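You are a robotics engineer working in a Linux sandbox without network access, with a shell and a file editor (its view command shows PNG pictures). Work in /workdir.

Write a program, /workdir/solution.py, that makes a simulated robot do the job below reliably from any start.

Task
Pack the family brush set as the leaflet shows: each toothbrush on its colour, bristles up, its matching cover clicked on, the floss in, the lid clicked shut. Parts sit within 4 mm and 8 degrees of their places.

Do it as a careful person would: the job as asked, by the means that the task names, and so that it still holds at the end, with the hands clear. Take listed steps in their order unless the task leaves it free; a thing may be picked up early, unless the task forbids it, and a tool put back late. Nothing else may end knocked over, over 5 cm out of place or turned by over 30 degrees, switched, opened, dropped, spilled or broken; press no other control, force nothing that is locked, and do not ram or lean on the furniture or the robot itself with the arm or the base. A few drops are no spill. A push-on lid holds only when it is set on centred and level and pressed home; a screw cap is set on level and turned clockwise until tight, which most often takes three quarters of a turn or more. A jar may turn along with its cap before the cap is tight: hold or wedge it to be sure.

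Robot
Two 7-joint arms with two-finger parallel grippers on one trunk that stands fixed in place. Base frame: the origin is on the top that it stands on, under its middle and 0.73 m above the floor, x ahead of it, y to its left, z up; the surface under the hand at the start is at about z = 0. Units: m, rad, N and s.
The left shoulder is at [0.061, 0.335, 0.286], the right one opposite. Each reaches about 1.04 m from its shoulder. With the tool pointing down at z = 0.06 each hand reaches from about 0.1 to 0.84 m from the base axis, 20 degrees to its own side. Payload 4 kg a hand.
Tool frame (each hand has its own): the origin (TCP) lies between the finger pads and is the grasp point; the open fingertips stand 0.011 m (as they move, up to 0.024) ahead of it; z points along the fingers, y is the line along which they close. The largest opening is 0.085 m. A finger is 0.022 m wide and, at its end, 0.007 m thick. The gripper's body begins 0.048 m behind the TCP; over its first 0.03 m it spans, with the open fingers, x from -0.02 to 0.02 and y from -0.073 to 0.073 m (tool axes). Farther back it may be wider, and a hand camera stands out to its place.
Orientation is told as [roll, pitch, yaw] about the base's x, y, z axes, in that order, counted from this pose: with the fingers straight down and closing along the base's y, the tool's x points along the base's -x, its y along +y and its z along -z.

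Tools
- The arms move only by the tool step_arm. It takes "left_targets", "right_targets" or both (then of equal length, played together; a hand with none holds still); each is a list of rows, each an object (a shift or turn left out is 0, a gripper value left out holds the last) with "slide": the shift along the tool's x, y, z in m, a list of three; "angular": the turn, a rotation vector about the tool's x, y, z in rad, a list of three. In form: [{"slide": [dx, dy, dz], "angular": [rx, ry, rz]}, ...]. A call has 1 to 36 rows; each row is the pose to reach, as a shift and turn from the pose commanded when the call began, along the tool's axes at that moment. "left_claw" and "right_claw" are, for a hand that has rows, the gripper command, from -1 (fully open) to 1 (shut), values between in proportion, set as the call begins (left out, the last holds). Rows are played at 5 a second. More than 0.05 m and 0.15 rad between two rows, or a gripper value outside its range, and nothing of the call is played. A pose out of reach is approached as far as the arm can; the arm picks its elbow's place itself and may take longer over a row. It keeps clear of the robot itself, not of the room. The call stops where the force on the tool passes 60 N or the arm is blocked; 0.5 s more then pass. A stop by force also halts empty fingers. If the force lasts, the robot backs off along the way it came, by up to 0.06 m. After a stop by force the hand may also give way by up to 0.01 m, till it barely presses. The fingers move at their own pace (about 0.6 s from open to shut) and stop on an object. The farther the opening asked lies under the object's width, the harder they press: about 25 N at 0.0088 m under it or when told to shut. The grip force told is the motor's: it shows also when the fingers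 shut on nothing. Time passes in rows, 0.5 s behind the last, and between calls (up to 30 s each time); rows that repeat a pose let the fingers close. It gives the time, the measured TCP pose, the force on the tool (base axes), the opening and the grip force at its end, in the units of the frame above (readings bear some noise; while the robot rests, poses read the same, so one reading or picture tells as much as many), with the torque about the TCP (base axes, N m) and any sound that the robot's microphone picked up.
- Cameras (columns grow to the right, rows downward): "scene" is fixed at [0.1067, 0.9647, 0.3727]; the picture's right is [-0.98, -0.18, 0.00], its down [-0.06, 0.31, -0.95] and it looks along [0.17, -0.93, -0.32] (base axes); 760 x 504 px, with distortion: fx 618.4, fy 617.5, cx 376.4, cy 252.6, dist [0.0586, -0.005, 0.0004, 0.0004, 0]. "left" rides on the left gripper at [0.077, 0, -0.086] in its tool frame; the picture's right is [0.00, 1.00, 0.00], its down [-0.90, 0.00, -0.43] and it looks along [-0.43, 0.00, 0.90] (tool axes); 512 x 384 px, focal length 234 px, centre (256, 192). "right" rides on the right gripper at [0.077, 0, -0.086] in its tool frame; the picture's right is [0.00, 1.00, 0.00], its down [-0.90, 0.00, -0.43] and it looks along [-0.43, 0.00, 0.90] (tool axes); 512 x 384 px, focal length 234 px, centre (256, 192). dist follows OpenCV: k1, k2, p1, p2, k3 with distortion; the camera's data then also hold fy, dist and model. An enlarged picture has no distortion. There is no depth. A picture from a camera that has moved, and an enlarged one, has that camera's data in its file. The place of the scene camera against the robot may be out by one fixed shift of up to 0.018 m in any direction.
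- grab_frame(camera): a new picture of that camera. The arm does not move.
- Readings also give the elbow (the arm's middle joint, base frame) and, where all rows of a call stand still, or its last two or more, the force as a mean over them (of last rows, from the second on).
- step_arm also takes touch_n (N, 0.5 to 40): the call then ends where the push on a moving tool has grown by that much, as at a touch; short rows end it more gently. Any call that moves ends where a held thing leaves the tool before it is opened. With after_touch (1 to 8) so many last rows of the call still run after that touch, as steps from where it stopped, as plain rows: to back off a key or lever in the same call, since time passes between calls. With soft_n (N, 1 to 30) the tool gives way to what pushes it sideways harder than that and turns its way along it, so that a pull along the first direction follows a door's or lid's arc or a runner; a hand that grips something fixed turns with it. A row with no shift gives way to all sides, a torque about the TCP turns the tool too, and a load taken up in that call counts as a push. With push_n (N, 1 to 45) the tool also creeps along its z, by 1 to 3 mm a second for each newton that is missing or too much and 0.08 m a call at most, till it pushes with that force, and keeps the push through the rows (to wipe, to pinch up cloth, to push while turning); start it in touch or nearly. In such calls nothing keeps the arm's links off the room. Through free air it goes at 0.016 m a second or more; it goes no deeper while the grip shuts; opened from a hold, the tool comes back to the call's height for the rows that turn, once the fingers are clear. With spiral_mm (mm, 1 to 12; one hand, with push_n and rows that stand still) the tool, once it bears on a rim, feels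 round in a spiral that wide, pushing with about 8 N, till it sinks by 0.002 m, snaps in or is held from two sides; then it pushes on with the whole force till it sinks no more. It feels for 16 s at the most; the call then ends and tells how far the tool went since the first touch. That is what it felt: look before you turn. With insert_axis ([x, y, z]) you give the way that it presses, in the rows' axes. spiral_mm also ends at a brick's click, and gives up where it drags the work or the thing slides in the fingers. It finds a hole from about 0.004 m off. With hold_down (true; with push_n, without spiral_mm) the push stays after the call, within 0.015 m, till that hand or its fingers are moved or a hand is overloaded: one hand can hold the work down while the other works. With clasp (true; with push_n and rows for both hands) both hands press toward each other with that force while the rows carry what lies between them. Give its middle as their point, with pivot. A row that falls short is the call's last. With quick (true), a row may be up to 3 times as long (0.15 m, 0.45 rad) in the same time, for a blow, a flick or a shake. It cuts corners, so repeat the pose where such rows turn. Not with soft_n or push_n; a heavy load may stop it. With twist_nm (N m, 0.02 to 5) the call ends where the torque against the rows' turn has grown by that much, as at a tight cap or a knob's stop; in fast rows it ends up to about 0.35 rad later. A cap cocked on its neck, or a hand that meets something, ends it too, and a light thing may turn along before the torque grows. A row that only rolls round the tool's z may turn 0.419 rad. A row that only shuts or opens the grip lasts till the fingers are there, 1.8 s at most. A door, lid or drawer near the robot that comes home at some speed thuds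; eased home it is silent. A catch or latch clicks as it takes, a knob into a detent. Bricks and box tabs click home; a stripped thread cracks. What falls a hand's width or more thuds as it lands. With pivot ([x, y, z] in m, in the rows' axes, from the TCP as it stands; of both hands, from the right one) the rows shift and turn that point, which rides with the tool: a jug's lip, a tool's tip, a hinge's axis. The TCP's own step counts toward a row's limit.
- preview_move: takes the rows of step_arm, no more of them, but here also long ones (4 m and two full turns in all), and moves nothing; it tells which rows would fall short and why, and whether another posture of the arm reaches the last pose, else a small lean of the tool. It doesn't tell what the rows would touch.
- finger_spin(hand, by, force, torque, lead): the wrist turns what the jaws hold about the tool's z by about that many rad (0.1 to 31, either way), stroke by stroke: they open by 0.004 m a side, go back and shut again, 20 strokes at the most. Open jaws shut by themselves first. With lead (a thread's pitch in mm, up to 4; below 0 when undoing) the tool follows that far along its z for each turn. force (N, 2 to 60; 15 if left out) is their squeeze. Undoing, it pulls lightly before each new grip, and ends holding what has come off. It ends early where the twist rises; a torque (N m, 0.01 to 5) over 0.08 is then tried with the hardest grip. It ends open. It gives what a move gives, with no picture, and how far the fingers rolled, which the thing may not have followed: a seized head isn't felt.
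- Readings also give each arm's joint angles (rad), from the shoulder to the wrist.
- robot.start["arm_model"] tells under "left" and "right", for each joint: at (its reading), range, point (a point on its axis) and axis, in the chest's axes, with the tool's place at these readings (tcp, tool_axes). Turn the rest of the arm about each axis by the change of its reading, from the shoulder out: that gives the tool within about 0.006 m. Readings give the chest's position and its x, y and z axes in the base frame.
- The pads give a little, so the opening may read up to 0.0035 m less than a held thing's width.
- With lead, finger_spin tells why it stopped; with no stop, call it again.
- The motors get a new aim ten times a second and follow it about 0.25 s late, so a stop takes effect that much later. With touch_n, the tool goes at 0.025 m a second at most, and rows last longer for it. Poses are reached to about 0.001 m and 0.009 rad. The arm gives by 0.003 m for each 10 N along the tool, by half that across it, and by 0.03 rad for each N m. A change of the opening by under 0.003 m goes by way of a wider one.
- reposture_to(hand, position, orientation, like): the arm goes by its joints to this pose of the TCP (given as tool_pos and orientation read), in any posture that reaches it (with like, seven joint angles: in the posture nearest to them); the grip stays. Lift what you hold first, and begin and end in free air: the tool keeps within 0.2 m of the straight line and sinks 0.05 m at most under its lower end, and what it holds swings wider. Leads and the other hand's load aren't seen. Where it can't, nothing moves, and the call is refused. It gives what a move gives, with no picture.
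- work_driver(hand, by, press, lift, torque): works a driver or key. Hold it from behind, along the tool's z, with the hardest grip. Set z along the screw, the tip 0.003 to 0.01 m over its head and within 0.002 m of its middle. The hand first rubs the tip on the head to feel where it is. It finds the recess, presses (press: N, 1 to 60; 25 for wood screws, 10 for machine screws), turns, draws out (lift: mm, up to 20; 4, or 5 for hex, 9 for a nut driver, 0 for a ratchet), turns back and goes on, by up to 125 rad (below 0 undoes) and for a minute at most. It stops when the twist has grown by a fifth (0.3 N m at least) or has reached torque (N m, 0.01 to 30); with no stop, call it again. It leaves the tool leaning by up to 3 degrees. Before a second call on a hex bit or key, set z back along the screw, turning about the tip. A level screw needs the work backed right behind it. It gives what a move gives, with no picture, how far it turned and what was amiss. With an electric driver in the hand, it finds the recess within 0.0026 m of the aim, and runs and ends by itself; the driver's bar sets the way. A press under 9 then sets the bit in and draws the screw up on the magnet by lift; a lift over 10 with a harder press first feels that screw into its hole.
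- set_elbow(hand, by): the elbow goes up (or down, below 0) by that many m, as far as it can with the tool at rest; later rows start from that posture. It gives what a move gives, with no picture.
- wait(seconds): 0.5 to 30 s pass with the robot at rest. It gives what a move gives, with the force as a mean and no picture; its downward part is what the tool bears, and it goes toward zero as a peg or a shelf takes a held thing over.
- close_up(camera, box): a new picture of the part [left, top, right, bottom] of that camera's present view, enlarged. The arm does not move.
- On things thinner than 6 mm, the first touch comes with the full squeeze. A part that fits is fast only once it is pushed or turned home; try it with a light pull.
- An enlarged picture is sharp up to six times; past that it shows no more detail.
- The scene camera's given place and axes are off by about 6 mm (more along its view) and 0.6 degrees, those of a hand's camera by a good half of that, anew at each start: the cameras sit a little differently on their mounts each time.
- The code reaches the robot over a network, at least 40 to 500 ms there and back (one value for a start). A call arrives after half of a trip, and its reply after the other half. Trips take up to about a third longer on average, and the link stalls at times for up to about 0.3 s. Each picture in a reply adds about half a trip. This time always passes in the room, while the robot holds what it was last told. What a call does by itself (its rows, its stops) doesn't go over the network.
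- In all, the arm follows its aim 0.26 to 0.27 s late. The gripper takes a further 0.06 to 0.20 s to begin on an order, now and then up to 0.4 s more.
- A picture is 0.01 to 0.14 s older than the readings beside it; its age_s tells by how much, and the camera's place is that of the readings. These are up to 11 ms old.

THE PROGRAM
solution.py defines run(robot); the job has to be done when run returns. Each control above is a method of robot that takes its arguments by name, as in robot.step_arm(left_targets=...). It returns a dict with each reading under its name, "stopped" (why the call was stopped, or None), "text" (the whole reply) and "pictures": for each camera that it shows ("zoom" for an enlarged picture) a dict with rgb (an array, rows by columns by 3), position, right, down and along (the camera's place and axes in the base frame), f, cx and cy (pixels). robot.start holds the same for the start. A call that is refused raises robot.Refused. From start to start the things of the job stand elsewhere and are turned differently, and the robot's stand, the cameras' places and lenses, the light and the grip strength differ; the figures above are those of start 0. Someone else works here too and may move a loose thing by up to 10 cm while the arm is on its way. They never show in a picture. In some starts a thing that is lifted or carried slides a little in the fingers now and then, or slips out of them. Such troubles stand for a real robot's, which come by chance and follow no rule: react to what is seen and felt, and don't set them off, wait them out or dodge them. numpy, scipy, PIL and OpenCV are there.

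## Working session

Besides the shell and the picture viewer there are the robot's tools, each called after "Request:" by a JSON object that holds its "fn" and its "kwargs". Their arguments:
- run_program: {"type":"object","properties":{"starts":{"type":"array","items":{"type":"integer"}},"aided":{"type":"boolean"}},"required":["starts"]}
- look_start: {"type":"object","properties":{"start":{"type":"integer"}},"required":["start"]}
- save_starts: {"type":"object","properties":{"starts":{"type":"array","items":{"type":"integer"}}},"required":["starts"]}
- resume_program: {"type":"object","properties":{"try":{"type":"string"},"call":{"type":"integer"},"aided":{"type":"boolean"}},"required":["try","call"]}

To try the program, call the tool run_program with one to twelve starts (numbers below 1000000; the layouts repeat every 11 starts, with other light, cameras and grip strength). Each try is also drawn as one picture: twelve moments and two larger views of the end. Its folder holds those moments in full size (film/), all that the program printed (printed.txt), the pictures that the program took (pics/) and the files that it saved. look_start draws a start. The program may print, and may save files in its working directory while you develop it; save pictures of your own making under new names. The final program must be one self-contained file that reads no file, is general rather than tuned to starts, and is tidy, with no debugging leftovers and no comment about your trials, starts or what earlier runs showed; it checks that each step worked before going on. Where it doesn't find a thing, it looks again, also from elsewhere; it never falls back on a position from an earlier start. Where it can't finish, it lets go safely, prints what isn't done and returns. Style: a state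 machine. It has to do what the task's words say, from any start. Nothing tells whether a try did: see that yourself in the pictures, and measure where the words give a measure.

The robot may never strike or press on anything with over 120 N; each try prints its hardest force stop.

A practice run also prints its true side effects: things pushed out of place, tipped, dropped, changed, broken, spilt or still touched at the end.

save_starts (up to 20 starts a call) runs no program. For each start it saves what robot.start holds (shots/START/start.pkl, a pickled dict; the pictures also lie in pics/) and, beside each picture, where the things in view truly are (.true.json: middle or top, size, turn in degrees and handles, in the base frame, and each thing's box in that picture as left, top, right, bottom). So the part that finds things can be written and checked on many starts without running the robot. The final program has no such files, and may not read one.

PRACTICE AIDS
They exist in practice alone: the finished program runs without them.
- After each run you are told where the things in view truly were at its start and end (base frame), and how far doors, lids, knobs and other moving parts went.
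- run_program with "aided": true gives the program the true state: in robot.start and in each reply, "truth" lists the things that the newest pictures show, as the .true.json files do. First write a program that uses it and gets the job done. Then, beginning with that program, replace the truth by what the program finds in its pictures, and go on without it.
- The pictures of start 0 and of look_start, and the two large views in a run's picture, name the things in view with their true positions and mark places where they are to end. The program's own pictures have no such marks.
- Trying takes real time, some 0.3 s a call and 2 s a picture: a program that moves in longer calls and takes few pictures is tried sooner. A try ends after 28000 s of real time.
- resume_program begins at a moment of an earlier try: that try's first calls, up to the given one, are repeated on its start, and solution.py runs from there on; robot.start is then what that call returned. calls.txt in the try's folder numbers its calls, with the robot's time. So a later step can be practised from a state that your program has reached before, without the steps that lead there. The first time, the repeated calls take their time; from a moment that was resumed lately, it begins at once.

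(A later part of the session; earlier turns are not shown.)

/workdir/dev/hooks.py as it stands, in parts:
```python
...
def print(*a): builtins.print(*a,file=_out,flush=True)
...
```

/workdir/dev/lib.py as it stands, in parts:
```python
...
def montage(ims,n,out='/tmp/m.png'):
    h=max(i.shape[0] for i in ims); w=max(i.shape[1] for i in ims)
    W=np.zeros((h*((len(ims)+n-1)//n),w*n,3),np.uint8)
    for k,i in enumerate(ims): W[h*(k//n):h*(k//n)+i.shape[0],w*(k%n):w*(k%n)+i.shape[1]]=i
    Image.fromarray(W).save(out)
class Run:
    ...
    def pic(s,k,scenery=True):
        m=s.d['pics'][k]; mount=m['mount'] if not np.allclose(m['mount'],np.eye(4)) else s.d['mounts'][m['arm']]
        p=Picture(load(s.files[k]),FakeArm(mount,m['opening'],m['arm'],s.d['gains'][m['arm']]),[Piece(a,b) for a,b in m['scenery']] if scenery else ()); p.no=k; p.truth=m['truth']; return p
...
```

```bash
cd /workdir; cat src/30_motion.py src/35_parts.py
```

```text
# ------------------------------------------------------------------------------------------------ room and arms

WIDE_OPEN = 0.085
CAMERA_ON_TOOL = shift(0.077, 0, -0.086) @ turn(-0.4444 * Y) @ turn(np.pi / 2 * Z)
TOOL_LENGTH, UPPER_ARM, FOREARM = 0.3095, 0.4208, 0.3143
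NEAR_REACH, FAR_REACH = 0.257, 0.718
GIVE_ALONG, GIVE_ACROSS = 0.3 * MM, 0.15 * MM


def fingertip(opening):
    """How far the fingertips stand ahead of the tool's origin."""
    return 0.024 - 0.93 * (0.057 - np.sqrt(0.057 ** 2 - (opening / 2 - 0.005) ** 2))


@functools.lru_cache(maxsize=None)
def hand_points(narrow, wide):
    """Points on the fingers and on the rest of a hand whose opening moves between two widths."""
    fingers, body = [], []
    for opening in (narrow, wide):
        inner, tip = opening / 2, fingertip(opening)
        for back, thickness in ((0, 7.2), (9, 13), (22, 15)):
            height = (tip - back * MM,) * 2
            fingers.append(lattice((-0.0113, 0.0113), (inner, inner + thickness * MM), height, 0.003))
        body.append(lattice((-0.018, 0.018), (inner, inner + 0.026), (tip - 0.04,) * 2, 0.013))
    body.append(lattice((-0.02, 0.02), (0, 0.073), (-0.078, -0.048), 0.02))
    body.append(lattice((0.066, 0.098), (0, 0.012), (-0.111, -0.081), 0.016))
    body.append(lattice((0.04, 0.08), (0, 0.045), (-0.18, -0.145), 0.025))
    around = np.linspace(0, np.pi, 7)
    for back in np.arange(0.085, 0.37, 0.03):
        radius = 0.04 if back < 0.13 else 0.048 if back < 0.25 else 0.065
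        body.append(np.c_[radius * np.cos(around), radius * np.sin(around), np.full(len(around), -back)])
    return tuple(np.concatenate(side + [points * (1, -1, 1) for points in side]) for side in (fingers, body))


class Relief:
    """The height of everything on the table, as a map with one cell a millimetre."""
    ORIGIN, SIZE = np.array([-0.2, -0.9]), (1100, 1800)

    def __init__(self, solids, leaflet):
        self.height = np.zeros(self.SIZE, np.float32)
        for solid in sorted(solids, key=lambda points: points[:, 2].max()):
            cells = np.round((solid[:, 1::-1] - self.ORIGIN[::-1]) / MM).astype(np.int32)
            cv2.fillConvexPoly(self.height, cv2.convexHull(cells), float(solid[:, 2].max()))
        self.height = np.maximum(self.height, leaflet)
        self.padded = cv2.dilate(self.height, np.ones((13, 13), np.uint8)) + 0.004

    def cells(self, points):
        cells = np.clip(np.round((points[..., :2] - self.ORIGIN) / MM).astype(int), 0, np.subtract(self.SIZE, 1))
        return cells[..., 0], cells[..., 1]

    def clearance(self, points, padded=False):
        return float((points[:, 2] - (self.padded if padded else self.height)[self.cells(points)]).min())

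    def fits(self, tool, narrow, wide=None, spare=0.001):
        fingers, body = hand_points(round(narrow, 3), round(wide or narrow, 3))
        return self.clearance(apply(tool, fingers)) >= spare and self.clearance(apply(tool, body), True) >= 0

    def passes(self, tool, opening, load=None):
        """Whether the hand, with the points of its load, has room to travel through this pose."""
        points = np.concatenate(hand_points(round(opening, 3), round(opening, 3)) + (() if load is None else (load,)))
        return self.clearance(apply(tool, points), True) >= 0.002


class Arm:
    """One arm. Every move is reckoned from the measured pose and checked on arrival."""

    def __init__(self, link, name):
        self.link, self.name = link, name
        start, model = link.reply, link.reply["arm_model"][name]
        self.shoulder = np.array(model["point"][1]) @ np.array(start["chest axes"]) + start["chest position"]
        self.sense = np.sign(model["axis"][0][2])
        shot = start["pictures"][name]
        self.focal, self.frame = shot["f"], np.array(shot["rgb"].shape[1::-1], float)
        self.mount, self.bias, self.gains, self.case = np.eye(4), np.eye(4), np.ones(3), None

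    def reading(self, name):
        return self.link.reply[f"{self.name}_{name}"]

    @property
    def told_pose(self):
        angles = Rotation.from_euler("xyz", self.reading("orientation"))
        return placed(turn(angles.as_rotvec()) @ DOWN, self.reading("tool_pos"))

    @property
    def pose(self):
        return self.told_pose @ self.bias

    @property
    def opening(self):
        return self.reading("grip_width")

    @property
    def force(self):
        return np.array(self.reading("wrist_force"))

    def wrist(self, tool):
        return tool[:3, 3] - TOOL_LENGTH * tool[:3, 2] - self.shoulder

    def bearing(self, tool):
        wrist = self.wrist(tool)
        return np.arctan2(wrist[1], wrist[0])

    def twist(self, tool):
        """The last joint's angle for this pose, counted from the middle of its range."""
        return wrap(lean_and_yaw(tool)[1] - self.bearing(tool) - np.pi)

    def posture(self, tool):
        """Rough joint angles for this pose, with the elbow up."""
        wrist, bearing = self.wrist(tool), self.bearing(tool)
        elbow = np.arccos(np.clip((wrist @ wrist - UPPER_ARM ** 2 - FOREARM ** 2) / (2 * UPPER_ARM * FOREARM), -1, 1))
        shoulder = (np.arctan2(np.hypot(*wrist[:2]), wrist[2])
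                    - np.arctan2(FOREARM * np.sin(elbow), UPPER_ARM + FOREARM * np.cos(elbow)))
        slope = shoulder + elbow
        forearm = np.array([np.sin(slope) * np.cos(bearing), np.sin(slope) * np.sin(bearing), np.cos(slope)])
        bend = np.arccos(np.clip(forearm @ tool[:3, 2], -1, 1))
        return [self.sense * bearing, shoulder, 0.0, elbow, 0.0, bend, self.sense * self.twist(tool)]

    def strain(self, tool):
        """Zero for an easy pose, more near the arm's limits, infinite beyond them."""
        reach = np.linalg.norm(self.wrist(tool))
        if not NEAR_REACH <= reach <= FAR_REACH:
            return np.inf
        joints = self.posture(tool)
        margins = np.array([(reach - NEAR_REACH) / 0.04, (FAR_REACH - reach) / 0.03,
                            (1.95 - joints[5]) / 0.2, (2.9 - abs(joints[6])) / 0.4])
        return np.inf if margins.min() < 0 else float(np.maximum(1 - margins, 0).sum())

    def way(self, stations, stride=0.04, swivel=0.13):
        """Rows from the present pose through the stations, turning the way that the wrist allows."""
        here, rows = self.pose, []
        joint = self.sense * self.reading("joint angles")[6]
        twist = joint + wrap(self.twist(here) - joint)
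        for station in stations:
            if np.allclose(station, here) and station is not stations[-1]:
                continue
            (lean, yaw), (next_lean, next_yaw) = lean_and_yaw(here), lean_and_yaw(station)
            spin = self.twist(station) - twist + wrap(self.bearing(station) - self.bearing(here))
            if gap(here, station)[1] < 0.1:
                spin = wrap(next_yaw - yaw)
            distance = np.linalg.norm(station[:3, 3] - here[:3, 3])
            count = int(np.ceil(max(distance / stride, np.hypot(spin, np.linalg.norm(next_lean - lean)) / swivel, 1)))
            for share in np.arange(1, count + 1) / count:
                row = placed(turn(lean + share * (next_lean - lean)) @ turn((yaw + share * spin) * Z) @ DOWN,
                             here[:3, 3] + share * (station[:3, 3] - here[:3, 3]))
                wrist = self.wrist(row)
                lack = np.sqrt(max(NEAR_REACH ** 2 - wrist[2] ** 2, 0)) - np.hypot(*wrist[:2])
                if lack > 0 and share < 1 and distance > 0.08:
                    row[:2, 3] += lack * unit(wrist[:2])
                rows.append(row)
            twist += spin - wrap(self.bearing(station) - self.bearing(here))
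            here = station
        return rows

    def targets(self, rows):
        """The rows as seen from the present pose, with turns that count on past half a circle."""
        back, angular, targets = inverse(self.pose), np.zeros(3), []
        for row in rows:
            short = rotation_vector(back @ row)
            angular = min(short, short - 2 * np.pi * unit(short), key=lambda vector: np.linalg.norm(vector - angular))
            targets.append({"slide": (back @ row)[:3, 3].tolist(), "angular": angular.tolist()})
        return {f"{self.name}_targets": targets}

    def reaches(self, rows):
        keep = np.unique(np.linspace(0, len(rows) - 1, min(len(rows), 36)).round().astype(int))
        try:
            return "fall short" not in self.link.ask("preview_move", **self.targets([rows[i] for i in keep]))["text"]
        except Setback:
            return False

    def play(self, rows, opening=None, **options):
        """Plays the rows; returns why they were stopped, or None."""
        if opening is not None:
            options[f"{self.name}_claw"] = float(np.clip(1 - 2 * opening / WIDE_OPEN, -1, 1))
        while rows:
            start = self.pose
            count = min([36] + [number for number, row in enumerate(rows) if gap(start, row)[1] > 2.9])
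            part, rows = rows[:count], rows[count:]
            if stopped := self.link.call("step_arm", **self.targets(part), **options)["stopped"]:
                return stopped
            distance, angle = gap(self.pose, part[-1])
            if distance > 0.004 + 0.02 * gap(start, part[-1])[0] or angle > 0.04:
                raise Setback(f"the {self.name} arm fell short by {distance / MM:.0f} mm and {angle:.2f} rad")
            if rows:
                rows = self.way(rows[:1]) + rows[1:]
        return None

    def follow(self, rows, opening=None):
        if stopped := self.play(rows, opening):
            raise Setback(stopped)

    def move(self, *stations, opening=None, stride=0.02):
        self.follow(self.way(stations, stride), opening)

    def feel(self, tool, force, stride):
        """Moves until the pose is reached or the tool meets something; tells whether it met something."""
        stopped = self.play(self.way([tool], stride, 0.03), touch_n=force)
        if stopped and "left the tool" in stopped:
            raise Setback(stopped)
        return bool(stopped)

    def set_fingers(self, opening):
        self.play([self.pose], opening)

    def press(self, force, lowest, until_click=False):
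        """Presses down in short steps and gives way sideways; ends at the force, the height or a click."""
        clicks = self.link.clicks
        for _ in range(25):
            push = self.force
            if push[2] >= force or self.pose[2, 3] <= lowest or until_click and self.link.clicks > clicks:
                break
            aside = GIVE_ACROSS * (push[:2] - np.clip(push[:2], -0.5, 0.5))
            self.follow([shift(*aside, -MM) @ self.pose] * 3)

    def ease(self):
        """Takes the push off what the tool is pressing on."""
        self.follow([shift(*self.force * (GIVE_ACROSS, GIVE_ACROSS, GIVE_ALONG)) @ self.pose] * 2)

    def picture(self, scenery=(), subject=None):
        """A picture of the whole view, or an enlarged one of the subject's points."""
        if subject is None:
            shot = self.link.call("grab_frame", camera=self.name)["pictures"][self.name]
        else:
            points = apply(inverse(self.pose @ CAMERA_ON_TOOL @ self.mount), subject)
            pixels = np.clip(self.frame / 2 + self.focal * points[:, :2] / np.maximum(points[:, 2:], 0.01), 0, self.frame)
            size = self.frame * np.clip((np.ptp(pixels, axis=0) / self.frame).max(), 0.2, 1)
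            corner = np.clip((pixels.min(0) + pixels.max(0) - size) / 2, 0, self.frame - size)
            shot = self.link.call("close_up", camera=self.name, box=[int(edge) for edge in (*corner, *corner + size)]
                                  )["pictures"]["zoom"]
        picture = Picture(shot, self, scenery)
        # The camera's place tells the tool's pose more exactly than the tool's own readings do.
        self.bias = inverse(self.told_pose) @ picture.tool
        return picture


class Link:
    """The robot, with its newest readings and the number of clicks heard so far."""

    def __init__(self, robot):
        self.robot, self.reply, self.clicks = robot, dict(robot.start), 0

    def ask(self, control, **arguments):
        try:
            reply = getattr(self.robot, control)(**arguments)
        except self.robot.Refused as refusal:
            raise Setback(f"{control} was refused: {refusal}") from None
        self.clicks += any(sound in str(reply.get("heard")) for sound in ("snap", "click"))
        return reply

    def call(self, control, **arguments):
        self.reply.update(self.ask(control, **arguments))
        return self.reply


# ------------------------------------------------------------------------------------------ parts and their grips

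@dataclass(frozen=True, eq=False)
class Grip:
    """The tool's pose in a part's frame, the part's width between the pads, and how much the grip is disliked."""
    tool: np.ndarray
    width: float
    cost: float


def packing_grips(sides, places, depths, pitches):
    """Grips from above; a side is the tool's yaw, the width and a cost. Earlier places and depths are preferred."""
    return [Grip(tool_pose((place * MM, 0, (11 * abs(np.sin(pitch)) - depth) * MM), yaw, pitch)
                 @ shift(z=-fingertip(width * MM)), width * MM, cost + 0.2 * first + 0.3 * second + 2 * abs(pitch))
            for yaw, width, cost in sides for first, place in enumerate(places) for second, depth in enumerate(depths)
            for pitch in {sign * pitch for pitch in pitches for sign in (-1, 1)}]


def turning_grips(sides):
    """Grips from all round, with which a part can be turned over."""
    return [Grip(tool_pose((0, 0, 0), yaw, pitch) @ shift(z=depth * MM - fingertip(width * MM)), width * MM, cost)
            for yaw, width, _ in sides for pitch in np.radians(np.arange(-180, 180, 10))
            for depth, cost in ((5, 0.0), (2.5, 0.2), (0, 0.6), (-2.5, 1.2))]


def across(width, cost=0.0):
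    return [(0.0, width, 0.0), (np.pi, width, cost)]


def lengthwise(length, cost=0.0):
    return [(np.pi / 2, length, cost), (-np.pi / 2, length, cost)]


@dataclass(frozen=True, eq=False)
class Kind:
    """What parts of one kind have in common."""
    solids: list
    blob: tuple         # length and width of the patch of tint that it shows, and where along it that patch's middle is
    height: float       # of that patch, while the part lies about
    grips: list
    turning: list
    entry: float        # how far above its seat it may first touch something
    force: float        # with which it is seated
    clicks: bool
    symmetric: bool

    def points(self):
        box = self.solids[0]
        return lattice(*zip(box.min(0), box.max(0)), 0.008)


BRUSH = Kind([corners((-90, 91), around(0, 12.6), around(0, 11))], (0.153, 0.013, 0.014), 0.024,
             packing_grips(across(12, 0.6), (5, 18, -5, 32), (8, 6, 4), (0, 0.15, 0.3, 0.45)), [],
             entry=0.013, force=4, clicks=False, symmetric=False)
COVER = Kind([corners(around(0, 36), around(0, 19), around(0, 13.5))], (0.038, 0.021, 0), 0.017,
             packing_grips(across(19), (0, 4, -4), (0.5, -1.5), (0, 0.1, 0.2, 0.3)),
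             turning_grips(across(19) + lengthwise(36)), entry=0.011, force=16, clicks=True, symmetric=True)
FLOSS = Kind([corners(around(0, 48), around(0, 28), around(0, 18))], (0.05, 0.03, 0), 0.019,
             packing_grips(across(28) + lengthwise(48, 0.3), (0,), (2, -0.5), (0, 0.15, 0.3)),
             turning_grips(across(28) + lengthwise(48)), entry=0.008, force=6, clicks=False, symmetric=False)
LID = Kind([corners(around(0, 209), around(0, 175), (-36, -7)), corners(around(0, 64), around(0, 16), around(0, 14))],
           (0.066, 0.019, 0), 0.046, packing_grips(across(16), (0,), (5,), (0, 0.1, 0.2, 0.3)), [],
           entry=0.02, force=30, clicks=True, symmetric=True)
COVER_ON_BRUSH = shift(-75.5 * MM, 0, 2.5 * MM)


@dataclass(eq=False)
class Part:
    name: str
    kind: Kind
    tint: str
    shape: list
    seat: np.ndarray            # in the case's frame
    brush: "Part" = None        # the brush that a cover belongs on
    pose: np.ndarray = None     # where it was last seen, if it is believed to be there still
    hint: np.ndarray = None     # where to look for it first otherwise
    clicked: bool = False
    packed: bool = False
    attempts: int = 0

    def ways_round(self, pose):
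        return [pose, pose @ HALF_TURN] if self.kind.symmetric else [pose]

    def guesses(self, middle, yaw):
        """Ways in which it may lie, given the middle and the direction of its patch of tint."""
        lying = [shift(*middle) @ turn(way * Z) @ shift(-self.kind.blob[2])
                 for way in ((yaw,) if self.kind.symmetric else (yaw, yaw + np.pi))]
        leans = [np.zeros(3)] if self.kind is LID else [roll * X for roll in np.radians((0, 35, -35, 90, -90, 180))]
        if self.kind.turning:
            leans += [pitch * Y for pitch in np.radians((30, -30, 90, -90))]
        return [pose @ turn(lean) for pose in lying for lean in leans]


def packing_list(colours):
    """The parts in the leaflet's order."""
    def seat(x, y, z, yaw=np.pi / 2):
        return shift(x * MM, y * MM, z * MM) @ turn(yaw * Z)

    brushes = [Part(f"{colour} brush", BRUSH, colour, brush_shape(colour), seat(lane, -0.3, 25.5))
               for lane, colour in zip(LANES, colours)]
    covers = [Part(f"{brush.tint} cover", COVER, brush.tint, cover_shape(brush.tint), brush.seat @ COVER_ON_BRUSH, brush)
              for brush in brushes]
    return [*brushes, *covers, Part("floss", FLOSS, "white", floss_shape(), seat(-61.7, 0, 22.5, -np.pi / 2)),
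            Part("lid", LID, "maroon", lid_shape(), seat(0, 0, 50))]
```

```bash
cd /workdir; cat src/38_cell.py dev/hooks.py dev/lib.py /tmp/run1.py
```

```text
# ---------------------------------------------------------------------------------- the work cell: going and looking

SAFE_HEIGHT = 0.32
SWEEPS = ([(0.33, y, np.pi) for y in (0.45, 0.15, -0.15, -0.45)],
          [(0.24, y, np.copysign(2.2, y)) for y in (-0.5, -0.2, 0.0, 0.25, 0.55)])
PART_VIEWS = ((0.045, 0.0), (-0.035, 0.065), (-0.035, -0.065))


class Cell:
    """What is known of the table, and the two arms, of which one is out at a time."""

    def __init__(self, robot):
        self.link = Link(robot)
        self.arms = [Arm(self.link, "left"), Arm(self.link, "right")]
        self.arm = None
        self.case_shape, self.parts, self.leaflet = [], [], None

    def relief(self, without=None):
        ring = oval((-52, 52), (-52, 52), 600)
        solids = [ring, *(ring + (*arm.shoulder[:2], 0) for arm in self.arms)]
        if self.leaflet is None:
            return Relief(solids, np.float32(LEAFLET_HEIGHT))
        fixed = FIXTURES + [piece.points for piece in self.case_shape]
        solids += [apply(self.arm.case, points) for points in fixed]
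        solids += [apply(part.pose, points) for part in self.parts if part.pose is not None and part is not without
                   for points in part.kind.solids]
        return Relief(solids, self.leaflet)

    def scenery(self, without=None):
        pieces = [] if without is self else [piece.at(self.arm.case) for piece in CASE_FLOOR + self.case_shape]
        return pieces + [piece.at(part.pose) for part in self.parts if part.pose is not None and part is not without
                         for piece in part.shape]

    def park(self, arm):
        side = np.sign(arm.shoulder[1])
        spot = (0.2, side * 0.635, SAFE_HEIGHT)
        self.travel(arm, tool_pose(spot, np.pi + arm.bearing(tool_pose(spot, 0))), WIDE_OPEN)

    def use(self, arm):
        for other in self.arms:
            if other is not arm and self.arm in (other, None):
                self.park(other)
        self.arm = arm

    def travel(self, arm, goal, opening=None, part=None, load=None):
        """Goes to the goal by the lowest free way; the load is the held part's points in the tool's frame."""
        if abs(arm.reading("joint angles")[2]) > 0.7:
            self.link.call("set_elbow", hand=arm.name, by=0.2)
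        relief, here = self.relief(part), arm.pose
        widest = max(arm.opening, opening or 0)
        lowest = max(min(here[2, 3], goal[2, 3]), 0.085 if load is None else 0)
        for height in np.arange(lowest, 0.4, 0.015):
            start, end = (raised(pose, max(height - pose[2, 3], 0)) for pose in (here, goal))
            hub = (0.3, (here[1, 3] + goal[1, 3]) / 2, height)
            for middle in ([], [placed(here, hub), placed(goal, hub)]):
                rows = arm.way([start, *middle, end, goal], 0.04 if load is None else 0.025)
                between = [row for row in rows if not any(np.allclose(row[:2], pose[:2]) for pose in (here, goal))]
                if all(relief.passes(row, widest, load) for row in between) and arm.reaches(rows):
                    return arm.follow(rows, opening)
        raise Setback(f"the {arm.name} arm has no free way")

    def sweep(self, number):
        """Wide pictures of the whole table."""
        pictures = []
        for x, y, yaw in SWEEPS[number % len(SWEEPS)]:
            self.use(self.arms[y <= 0])
            self.travel(self.arm, tool_pose((x, y, SAFE_HEIGHT), yaw, 0.15), WIDE_OPEN)
            pictures.append(self.arm.picture())
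        return pictures

    def viewpoints(self, target, height, offsets, arms, yaws):
        """The arm and the poses, all turned alike, that put a camera above the target by these offsets."""
        relief, options = self.relief(), []
        for arm, yaw, pitch in itertools.product(arms, yaws, (0.17, 0.0, 0.35)):
            ahead = height * np.tan(pitch - 0.17)
            tools = [tool_pose(target + apply(turn(yaw * Z), (x + ahead, y, height)), yaw, pitch)
                     @ shift(*-CAMERA_ON_TOOL[:3, 3]) for x, y in offsets]
            cost = (max(map(arm.strain, tools)) + 0.2 * abs(arm.twist(tools[0]) - arm.twist(arm.pose))
                    + 2 * abs(pitch - 0.17) + 1.5 * (arm is not self.arm))
            if np.isfinite(cost):
                options.append((cost, arm, tools))
        for _, arm, tools in sorted(options, key=lambda option: option[0]):
            if all(relief.passes(raised(tool, -0.01), WIDE_OPEN) for tool in tools):
                self.use(arm)
                if arm.reaches(arm.way([raised(tool, 0.05) for tool in tools[:1]] + tools)):
                    return arm, sorted(tools, key=lambda tool: gap(arm.pose, tool)[0])
        return None, []

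    def views(self, target, height, offsets, subject=None, without=None, arms=None, yaws=None):
        """Takes a picture from each viewpoint in turn."""
        yaws = np.radians(np.arange(0, 360, 20)) if yaws is None else yaws
        arm, tools = self.viewpoints(target, height, offsets, arms or self.arms, yaws)
        for tool in tools:
            self.travel(arm, tool, WIDE_OPEN)
            yield arm.picture(self.scenery(without), subject)

    def calibrate(self, arm):
        """Finds how the arm's camera sits on its mount, and the case as that camera sees it."""
        patches = corners((-50, 85), (-105, 62), (FLOOR,))
        middle, subject = apply(arm.case, patches.mean(0)), apply(arm.case, patches)
        facing = np.pi + arm.bearing(tool_pose(middle, 0))
        pictures = []
        for swivel, height, offsets in ((-1.9, 0.25, [(0, 0.11), (0, -0.11)]), (0, 0.19, [(0, 0)]),
                                        (1.9, 0.22, [(0, 0.1), (0, -0.1)])):
            yaws = facing + swivel + np.array([-0.3, 0, 0.3])
            pictures += self.views(middle, height, offsets, subject, self, [arm], yaws)
        for pitch in (-0.25, 0.6):
            tool = tool_pose(middle, facing + 1.2, pitch) @ inverse(CAMERA_ON_TOOL @ shift(0, 0.06, 0.24))
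            if np.isfinite(arm.strain(tool)) and self.relief().passes(tool, WIDE_OPEN) and arm.reaches(arm.way([tool])):
                self.travel(arm, tool)
                pictures.append(arm.picture(self.scenery(self), subject))
        if len(pictures) < 3:
            raise Setback(f"the {arm.name} camera has too few views of the case")
        mount, case, share = calibrate(pictures, self.case_shape, arm.case)
        if share < 0.8:
            raise Setback(f"the {arm.name} camera's pictures of the case do not agree")
        arm.mount, arm.case = mount, case
        arm.gains = white_balance(pictures, case)

    def candidates(self, part, pictures):
        """Blobs in wide pictures that may be the part, the likeliest first."""
        relief, board, found = Relief([], self.leaflet), BOARD[:, :2], []
        for picture in pictures:
            picture.allow_for(self.scenery(part))
            for blob in picture.blobs(part.tint, part.kind.height):
                spot = apply(inverse(self.arm.case), blob.middle)[:2]
                astray = np.linalg.norm(spot - np.clip(spot, board.min(0), board.max(0)))
                cost = (blob.misfit(*part.kind.blob[:2]) + 3 * astray
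                        + np.linalg.norm(blob.middle[:2] - picture.camera[:2, 3]))
                if cost < 3 and astray < 0.19 and relief.clearance(blob.middle[None]) > -0.02:
                    found.append((cost, blob))
        return [blob for _, blob in sorted(found, key=lambda pair: pair[0])]

    def examine(self, part, spot, guesses=()):
        """The part's pose from three close views of the spot, or None if it is not there."""
        size = part.kind.blob[:2]
        reach = 0.6 * size[0] + 0.022
        subject = spot + oval(around(0, 2 * reach / MM), around(0, 2 * reach / MM), 0)
        pictures, blobs = [], []
        for picture in self.views(spot, 0.15 + 0.6 * size[0], PART_VIEWS, subject, part):
            near = [blob for blob in picture.blobs(part.tint, spot[2])
                    if np.linalg.norm(blob.middle - spot) < reach and blob.misfit(*size) < 2.5]
            if not (near or guesses or pictures):
                return None
            pictures.append(picture)
            blobs += sorted(near, key=lambda blob: blob.misfit(*size))[:1]
        if not pictures:
            return None
        if blobs:
            yaw = np.angle(sum(np.exp(2j * blob.yaw) for blob in blobs)) / 2
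            guesses = [*guesses, *part.guesses(np.mean([blob.middle for blob in blobs], 0), yaw)]
        found = best_fit(pictures, part.shape, guesses)
        return found.pose if found.share > 0.7 else None




# ---- development hooks
import pickle, time
np.set_printoptions(linewidth=200,suppress=True,precision=1)
import builtins; _out=open('debug.txt','w')
def print(*a): builtins.print(*a,file=_out,flush=True)
LOG=[]; PICS=[]; T0=time.time()
def pp(P): return f"{P[:3,3]*1e3} yaw {np.degrees(heading(P)):.1f} tilt {np.degrees(tilt(P)):.1f}"
_call=Link.ask; NCALL=[0]; LINK=[None]
def call(self,control,**a):
    LINK[0]=self; NCALL[0]+=1
    try: r=_call(self,control,**a)
    except Setback as e: print('      REFUSED',e); raise
    if control=='preview_move' and 'fall short' in r['text']: print('      preview',NCALL[0],list(a),r['text'][r['text'].find('('):][:120].replace('\n',' '))
    if r.get('heard'): print('      heard',r['heard'],'t',r.get('clock'))
    return r
Link.ask=call
_re=Arm.reaches
def reaches(self,rows):
    ok=_re(self,rows)
    if not ok: print('        model reach',min(int(np.linalg.norm(self.wrist(r))*1e3) for r in rows),pp(rows[-1]),'bend',round(max(self.posture(r)[5] for r in rows),2),'q',self.reading('joint angles'))
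    return ok
Arm.reaches=reaches
_pl=Arm.play
def play(self,rows,opening=None,**o):
    a=self.pose
    try: return _pl(self,rows,opening,**o)
    except Setback as e:
        print('      SHORT',e,'from',pp(a),'to',pp(rows[-1]),'at',pp(self.pose),len(rows),'rows q',np.round(self.reading('joint angles'),2).tolist()); raise
Arm.play=play
_pi=Picture.__init__
def pinit(self,shot,arm,scenery=()):
    _pi(self,shot,arm,scenery); self.no=len(PICS)
    PICS.append(dict(arm=arm.name,opening=arm.opening,mount=arm.mount,gains=arm.gains,scenery=[(p.points,p.tint) for p in scenery],truth=arm.link.reply.get('truth')))
Picture.__init__=pinit
def truth(name):
    n={'floss':'floss dispenser','lid':'brush case lid'}.get(name,name.replace('brush','toothbrush').replace('cover','head cover'))
    for t in LINK[0].reply.get('truth') or []:
        if t['name']==n: return f"TRUE {np.array(t['centre'])*1e3} yaw {t['yaw']} tilt {t['tilt']}"
    return ''
_bf=best_fit
def best_fit(pictures,shape,guesses):
    t=time.time(); f=_bf(pictures,shape,guesses)
    print(f'   best_fit pics {[p.no for p in pictures]} {pp(f.pose)} share {f.share:.2f}/{f.sought} ({time.time()-t:.1f}s)')
    LOG.append(dict(what='best',pics=[p.no for p in pictures],name=CUR[0],guesses=guesses,pose=f.pose,share=f.share))
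    return f
CUR=[None]
_ex=Cell.examine
def examine(self,part,spot,guesses=()):
    CUR[0]=part.name; r=_ex(self,part,spot,guesses)
    print('  examine',part.name,spot*1e3,self.arm.name,'->',None if r is None else 'ok',truth(part.name)); return r
Cell.examine=examine
_cal=calibrate
def calibrate(pictures,shape,case):
    m,c,s=_cal(pictures,shape,case); print('  calibrated',pictures[0].arm.name,len(pictures),m[:3,3]*1e3,rotation_vector(m)*1e3,pp(c),round(s,3)); return m,c,s
def save(cell):
    pickle.dump(dict(log=LOG,pics=PICS,mounts={a.name:a.mount for a in cell.arms},gains={a.name:a.gains for a in cell.arms},cases={a.name:a.case for a in cell.arms},
      leaflet=None if cell.leaflet is None else cell.leaflet[::4,::4]),open('log.pkl','wb'))
    print('calls',NCALL[0],'pics',len(PICS),'clock',cell.link.reply['clock'],'real',round(time.time()-T0))
import glob,json,pickle,time,sys
from PIL import Image
for _f in sorted(glob.glob('/workdir/src/[1-3]*.py')): exec(compile(open(_f).read(),_f,'exec'))
np.set_printoptions(linewidth=200,suppress=True,precision=2)
class FakeArm:
    def __init__(s,mount=None,opening=.085,name='x',gains=np.ones(3)): s.gains=gains; s.mount=np.eye(4) if mount is None else mount; s.opening=opening; s.name=name
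def load(f):
    z=json.load(open(f.replace('.png','.json'))); z={k:(np.array(v) if isinstance(v,list) else v) for k,v in z.items()}
    z['rgb']=np.array(Image.open(f).convert('RGB')); return z
def mnt(m): return nudged(np.eye(4),np.array(m)*1e-3)
def pp(P): return f"{P[:3,3]*1e3} yaw {np.degrees(heading(P)):.1f} tilt {np.degrees(tilt(P)):.1f}"
def overlay(p,shape,pose,k=1,reach=1.5):
    im=cv2.resize(np.clip(p.rgb,0,255).astype(np.uint8),None,fx=k,fy=k,interpolation=cv2.INTER_CUBIC)
    m=cv2.resize((p.tops>=1).astype(np.uint8),None,fx=k,fy=k,interpolation=0)
    cv2.drawContours(im,cv2.findContours(m,cv2.RETR_LIST,1)[0],-1,(255,255,0),1)
    if shape is None: return im
    e=Edges(p,shape,pose,reach*MM); pts,n,t=p.outline(shape,pose,max(1.2*MM/e.pixel,3))
    f=lambda q: tuple(np.round((q+.5)*k-.5).astype(int).tolist())
    for q in p.project(apply(pose,pts)): cv2.circle(im,f(q),1,(255,0,0),-1)
    for q,r in zip(p.project(apply(pose,e.points)),e.misses(pose)): cv2.circle(im,f(q),1,(0,255,255) if abs(r)<.7*MM else (255,255,0),-1)
    return im
def montage(ims,n,out='/tmp/m.png'):
    h=max(i.shape[0] for i in ims); w=max(i.shape[1] for i in ims)
    W=np.zeros((h*((len(ims)+n-1)//n),w*n,3),np.uint8)
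    for k,i in enumerate(ims): W[h*(k//n):h*(k//n)+i.shape[0],w*(k%n):w*(k%n)+i.shape[1]]=i
    Image.fromarray(W).save(out)
class Run:
    def __init__(s,n,st=''):
        s.dir=glob.glob(f'/workdir/runs/{n:03d}_start{st if st!="" else "*"}')[0]; s.d=pickle.load(open(s.dir+'/log.pkl','rb'))
        s.files=[f for f in sorted(glob.glob(s.dir+'/pics/*.png'),key=lambda f:int(f.split('/')[-1].split('_')[0])) if '/000_' not in f]
        s.log=s.d['log']
    def pic(s,k,scenery=True):
        m=s.d['pics'][k]; mount=m['mount'] if not np.allclose(m['mount'],np.eye(4)) else s.d['mounts'][m['arm']]
        p=Picture(load(s.files[k]),FakeArm(mount,m['opening'],m['arm'],s.d['gains'][m['arm']]),[Piece(a,b) for a,b in m['scenery']] if scenery else ()); p.no=k; p.truth=m['truth']; return p
PARTS={p.name:p for p in packing_list(COLOURS)}
PAINT=dict(orange=(255,128,0),green=(0,255,0),pink=(255,0,200),blue=(0,80,255),white=(255,255,255),maroon=(130,0,0),dark=(0,60,60),ink=(0,255,255))
def labels(p,tints=('maroon','white','orange','green','pink','blue')):
    im=(p.rgb.mean(2,keepdims=True)*np.ones(3)*.35).astype(np.uint8)
    for t in tints: im[p.likeness(t)>.5]=PAINT[t]
    return im

def run(robot):
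    cell=Cell(robot)
    try:
        pics=cell.sweep(0)
        T={t['name']:t for p in PICS for t in p['truth']}
        score,case,colours=max((find_case(p) for p in pics),key=lambda f:f[0]); print(score,pp(case),colours)
        for a in cell.arms: a.case=case
        cell.case_shape,cell.parts=case_shape(colours),packing_list(colours)
        cell.leaflet=find_leaflet(pics,case)
        for a in cell.arms[::-1]: cell.calibrate(a); print('  gains',(a.gains*100).round())
        cell.leaflet=find_leaflet(pics,cell.arm.case)
        for part in cell.parts:
            n={'floss':'floss dispenser','lid':'brush case lid'}.get(part.name,part.name.replace('brush','toothbrush').replace('cover','head cover'))
            c=cell.candidates(part,pics); true=np.array([*T[n]['centre'][:2],part.kind.height])
            spot=c[0].middle if c and np.linalg.norm(c[0].middle-true)<.025 else true
            if spot is true: print('BAD CANDIDATE',part.name,[b.middle*1e3 for b in c[:4]])
            try: part.pose=cell.examine(part,spot)
            except Setback as e: print('SETBACK',e)
    finally: save(cell)
```

```bash
cd /workdir; ls runs; for s in 0 1 3 7; do cat runs/015_start$s/debug.txt | cut -c1-190; done
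```

```text
002_start0
003_start0
004_start0
005_start0
006_start0
007_start0
008_start0
009_start0
010_start0
011_start0
012_start0
013_start0
014_start0
014_start1
014_start3
014_start7
015_start0
015_start1
015_start3
015_start7
0.6696901321411133 [277. 165.   0.] yaw 0.0 tilt 0.0 ['orange', 'green', 'pink', 'blue']
  calibrated right 6 [-4.9  2.3  2.5] [-0.6 -0.4 -4.5] [275.1 169.9   0. ] yaw -0.0 tilt 0.0 0.989
  gains [98. 96. 95.]
  calibrated left 7 [-0.4  3.   3.9] [ 5.1 -4.3 -2.9] [274.6 170.9   0.6] yaw 0.0 tilt 0.0 0.961
  gains [96. 97. 99.]
   best_fit pics [17, 18, 19] [314.2 429.2  26.6] yaw 90.1 tilt 0.0 share 0.91/750 (1.3s)
  examine orange brush [311.6 442.6  24. ] left -> ok TRUE [315. 429.  26.] yaw -90.0 tilt 0
   best_fit pics [20, 21, 22] [214.3 429.1  25.9] yaw 90.0 tilt 0.0 share 0.85/747 (1.8s)
  examine green brush [213.9 445.   24. ] left -> ok TRUE [215. 429.  26.] yaw -90.0 tilt 0
   best_fit pics [23, 24, 25] [364.3 429.   26.9] yaw 90.1 tilt 0.0 share 0.89/752 (1.8s)
  examine pink brush [362.9 437.4  24. ] left -> ok TRUE [365. 429.  26.] yaw -90.0 tilt 0
   best_fit pics [26, 27, 28] [264.3 429.   26. ] yaw 90.1 tilt 0.0 share 0.89/745 (1.2s)
  examine blue brush [261.8 437.6  24. ] left -> ok TRUE [265. 429.  26.] yaw -90.0 tilt 0
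   best_fit pics [29, 30, 31] [163.3  23.6  14. ] yaw -3.4 tilt 28.6 share 0.80/347 (0.7s)
  examine orange cover [163.4  23.9  17. ] left -> ok TRUE [164.  23.  15.] yaw 177.0 tilt 28
   best_fit pics [32, 33, 34] [416.2 235.6  16.5] yaw 87.2 tilt 0.0 share 0.88/357 (0.9s)
  examine green cover [415.  234.7  17. ] left -> ok TRUE [417. 235.  17.] yaw 87.0 tilt 0
   best_fit pics [35, 36, 37] [455.1 171.2  14.3] yaw 127.2 tilt 27.1 share 0.96/347 (0.7s)
  examine pink cover [453. 169.  17.] left -> ok TRUE [456. 170.  15.] yaw 127.0 tilt 27
   best_fit pics [38, 39, 40] [148.1 123.    9.2] yaw -39.9 tilt 89.4 share 0.96/299 (0.5s)
  examine blue cover [148.9 121.7  17. ] left -> ok TRUE [149. 122.  10.] yaw 140.0 tilt 90
   best_fit pics [41, 42, 43] [432.5 367.6  19.1] yaw -70.2 tilt 3.3 share 0.78/599 (0.7s)
  examine floss [431.8 364.6  19. ] left -> ok TRUE [433. 367.  19.] yaw -70.0 tilt 0
   best_fit pics [44, 45, 46] [ 342.7 -161.7   46.2] yaw 28.1 tilt 6.2 share 0.85/412 (0.2s)
  examine lid [ 342.2 -163.4   46. ] left -> ok TRUE [ 345. -161.   32.] yaw 28.0 tilt 0
calls 182 pics 47 clock 223.6 real 235
0.6745703816413879 [277. 165.   0.] yaw 0.0 tilt 0.0 ['orange', 'green', 'pink', 'blue']
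  calibrated right 6 [-1.8 -0.3  0.2] [-1.4  0.3  0.3] [275.7 170.    0.2] yaw -0.0 tilt 0.0 0.982
  gains [94. 90. 89.]
  calibrated left 7 [-2.  -2.4 -0.3] [-2.6 -2.   5.6] [276.  168.8   0.4] yaw 0.0 tilt 0.0 0.958
  gains [83. 82. 81.]
   best_fit pics [17, 18, 19] [315.9 426.9  26.2] yaw 90.1 tilt 0.0 share 0.90/749 (1.0s)
  examine orange brush [312.8 440.2  24. ] left -> ok TRUE [315. 429.  26.] yaw -90.0 tilt 0
   best_fit pics [20, 21, 22] [215.8 427.   25.8] yaw 90.0 tilt 0.0 share 0.84/746 (1.2s)
  examine green brush [213.9 444.7  24. ] left -> ok TRUE [215. 429.  26.] yaw -90.0 tilt 0
   best_fit pics [23, 24, 25] [365.8 426.9  26.2] yaw 90.1 tilt 0.0 share 0.92/754 (1.6s)
  examine pink brush [364.4 436.   24. ] left -> ok TRUE [365. 429.  26.] yaw -90.0 tilt 0
   best_fit pics [26, 27, 28] [265.9 427.6  23.1] yaw 90.1 tilt 177.3 share 0.93/675 (1.1s)
  examine blue brush [264.5 435.1  24. ] left -> ok TRUE [265. 429.  26.] yaw -90.0 tilt 0
   best_fit pics [29, 30, 31] [428.8 420.7  16.5] yaw 103.3 tilt 0.0 share 0.84/351 (0.9s)
  examine orange cover [429.  420.4  17. ] left -> ok TRUE [428. 422.  17.] yaw 103.0 tilt 0
   best_fit pics [32, 33, 34] [281.7 302.7  16.4] yaw 4.4 tilt 0.4 share 0.65/353 (0.8s)
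  examine green cover [279.6 301.   17. ] left -> None TRUE [281. 304.  17.] yaw -176.0 tilt 0
   best_fit pics [35, 36, 37] [455.4 169.7  14.5] yaw -46.7 tilt 27.2 share 0.98/349 (0.5s)
  examine pink cover [454.4 166.9  17. ] left -> ok TRUE [455. 171.  15.] yaw 133.0 tilt 28
   best_fit pics [38, 39, 40] [420.7  82.7  16.6] yaw -151.4 tilt 0.0 share 0.78/352 (0.5s)
  examine blue cover [419.5  80.5  17. ] left -> ok TRUE [420.  84.  17.] yaw 29.0 tilt 0
   best_fit pics [41, 42, 43] [ 84.8 231.5   8.5] yaw -174.7 tilt 3.6 share 0.95/601 (0.7s)
  examine floss [ 87.8 225.9  19. ] right -> ok TRUE [ 85. 231.   9.] yaw -175.0 tilt 0
   best_fit pics [44, 45, 46] [ 328.9 -160.1   44.9] yaw 30.3 tilt 2.9 share 0.81/404 (0.1s)
  examine lid [ 329.5 -160.6   46. ] right -> ok TRUE [ 331. -159.   32.] yaw 30.0 tilt 0
calls 181 pics 47 clock 203.9 real 223
0.6553155183792114 [274. -30.   0.] yaw 0.0 tilt 0.0 ['orange', 'green', 'pink', 'blue']
  calibrated right 7 [-0.   4.5 -1.8] [-3.1  2.  -1.1] [275.1 -30.2   0.2] yaw 0.0 tilt 0.0 0.982
  gains [108. 110. 119.]
  calibrated left 7 [-2.9 -0.1 -2.9] [-1.   6.5 -4.6] [274.2 -30.4   0.3] yaw -0.0 tilt 0.0 0.97
  gains [102. 103. 109.]
   best_fit pics [18, 19, 20] [313.6 227.9  25.7] yaw 90.0 tilt 0.0 share 0.86/841 (1.1s)
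  examine orange brush [311.9 241.6  24. ] left -> ok TRUE [315. 229.  26.] yaw -90.0 tilt 0
   best_fit pics [21, 22, 23] [213.6 227.8  26.2] yaw 89.9 tilt 0.0 share 0.79/809 (1.5s)
  examine green brush [211.7 250.4  24. ] left -> ok TRUE [215. 229.  26.] yaw -90.0 tilt 0
   best_fit pics [24, 25, 26] [363.8 228.   26.5] yaw 90.0 tilt 0.0 share 0.90/849 (1.0s)
  examine pink brush [362.1 236.9  24. ] left -> ok TRUE [365. 229.  26.] yaw -90.0 tilt 0
   best_fit pics [27, 28, 29] [263.7 227.8  25.9] yaw 90.0 tilt 0.0 share 0.91/842 (1.0s)
  examine blue brush [261.3 233.4  24. ] left -> ok TRUE [265. 229.  26.] yaw -90.0 tilt 0
   best_fit pics [30, 31, 32] [462.7 197.7   9.4] yaw -78.0 tilt 76.8 share 0.71/299 (0.6s)
  examine orange cover [462.4 197.1  17. ] left -> ok TRUE [466. 199.  10.] yaw 102.0 tilt 90
   best_fit pics [33, 34, 35] [ 464.4 -226.7    9. ] yaw -70.2 tilt 89.6 share 0.86/296 (0.5s)
  examine green cover [ 461.8 -225.2   17. ] left -> ok TRUE [ 465. -226.   10.] yaw 110.0 tilt 90
   best_fit pics [36, 37, 38] [ 385.  -226.7   16.3] yaw 69.2 tilt 0.0 share 0.79/353 (0.7s)
  examine pink cover [ 384.4 -228.1   17. ] left -> ok TRUE [ 386. -226.   17.] yaw 69.0 tilt 0
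   best_fit pics [39, 40, 41] [453.8 -54.7  15. ] yaw 45.5 tilt 28.5 share 0.97/348 (0.7s)
  examine blue cover [454.6 -55.   17. ] left -> ok TRUE [455. -54.  15.] yaw -135.0 tilt 28
   best_fit pics [42, 43, 44] [145.2 144.6  14.3] yaw 147.7 tilt 12.7 share 0.78/598 (0.7s)
  examine floss [143.5 140.3  19. ] right -> ok TRUE [145. 145.  14.] yaw 148.0 tilt 13
   best_fit pics [45, 46, 47] [ 249.7 -380.7   45.2] yaw 16.6 tilt 0.0 share 0.86/404 (0.2s)
  examine lid [ 245.8 -382.5   46. ] right -> ok TRUE [ 248. -380.   30.] yaw -164.0 tilt 4
calls 190 pics 48 clock 205.8 real 227
0.6052073240280151 [232. 120.   0.] yaw 0.0 tilt 0.0 ['orange', 'green', 'pink', 'blue']
  calibrated right 7 [-0.7 -2.  -5.7] [ 2.9 -1.7  1.1] [225.6 119.7   0.1] yaw -0.0 tilt 0.0 0.985
  gains [93. 92. 94.]
  calibrated left 6 [ 0.   3.3 -0.8] [-4.   0.5  2.6] [224.1 120.1   0.3] yaw 0.0 tilt 0.0 0.985
  gains [92. 94. 97.]
   best_fit pics [17, 18, 19] [263.9 378.3  25.6] yaw 90.1 tilt 0.0 share 0.81/808 (1.5s)
  examine orange brush [262.1 398.   24. ] left -> ok TRUE [265. 379.  26.] yaw -90.0 tilt 0
BAD CANDIDATE green brush []
  examine green brush [165. 379.  24.] left -> None TRUE [165. 379.  26.] yaw -90.0 tilt 0
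   best_fit pics [20, 21, 22] [314.  378.1  25.5] yaw 90.1 tilt 0.0 share 0.90/742 (1.4s)
  examine pink brush [312.4 386.7  24. ] left -> ok TRUE [315. 379.  26.] yaw -90.0 tilt 0
   best_fit pics [23, 24, 25] [213.9 378.5  22.4] yaw 90.1 tilt 179.4 share 0.92/708 (1.1s)
  examine blue brush [213. 393.  24.] left -> ok TRUE [215. 379.  26.] yaw -90.0 tilt 0
   best_fit pics [26, 27, 28] [371.1 456.   16.1] yaw 135.8 tilt 0.0 share 0.85/358 (0.5s)
  examine orange cover [370.5 455.3  17. ] left -> ok TRUE [372. 456.  17.] yaw -44.0 tilt 0
   best_fit pics [29, 30, 31] [412.7 127.1  10.3] yaw 135.6 tilt 36.0 share 0.95/347 (1.0s)
  examine green cover [410.1 125.8  17. ] left -> ok TRUE [414. 127.  11.] yaw -44.0 tilt 36
   best_fit pics [32, 33, 34] [357.9 -25.   16.4] yaw 151.4 tilt 0.0 share 0.85/356 (0.7s)
  examine pink cover [357.6 -26.5  17. ] left -> ok TRUE [359. -25.  17.] yaw 151.0 tilt 0
   best_fit pics [35, 36, 37] [409.5 174.6  13.2] yaw 35.0 tilt 20.2 share 0.95/354 (0.6s)
  examine blue cover [409.5 173.3  17. ] left -> ok TRUE [411. 175.  13.] yaw 35.0 tilt 20
   best_fit pics [38, 39, 40] [381.3 339.   18.9] yaw -114.9 tilt 6.1 share 0.81/588 (1.2s)
  examine floss [380.1 335.9  19. ] left -> ok TRUE [382. 339.  19.] yaw -115.0 tilt 0
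   best_fit pics [41, 42, 43] [ 189.2 -116.5   44.8] yaw 11.0 tilt 0.0 share 0.78/406 (0.2s)
  examine lid [ 191.3 -118.3   46. ] left -> ok TRUE [ 193. -116.   32.] yaw -169.0 tilt 0
calls 170 pics 44 clock 175.4 real 203
```

View /workdir/start0/pics/000_scene.png

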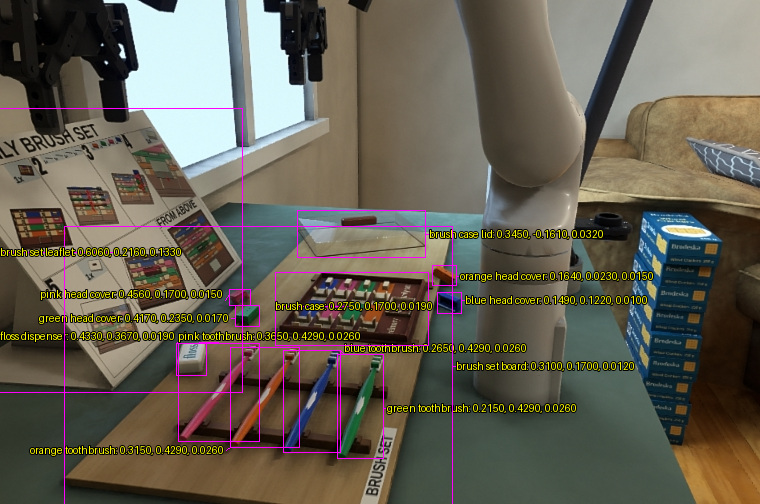

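```bash
cd /workdir; cat > /tmp/a.py <<'E'
from lib import *
ims=[]
for st,k in ((7,19),(1,32),(1,33),(3,30),(3,31),(3,32),(7,23),(7,24),(7,25)):
    r=Run(15,st); p=r.pic(k); ims.append(np.clip(p.rgb,0,255).astype(np.uint8))
print([i.shape for i in ims])
montage([cv2.resize(i,(512,384)) for i in ims],3)
E
./py /tmp/a.py
```

```text
[(384, 512, 3), (384, 512, 3), (384, 512, 3), (384, 512, 3), (384, 512, 3), (384, 512, 3), (384, 512, 3), (384, 512, 3), (384, 512, 3)]
```

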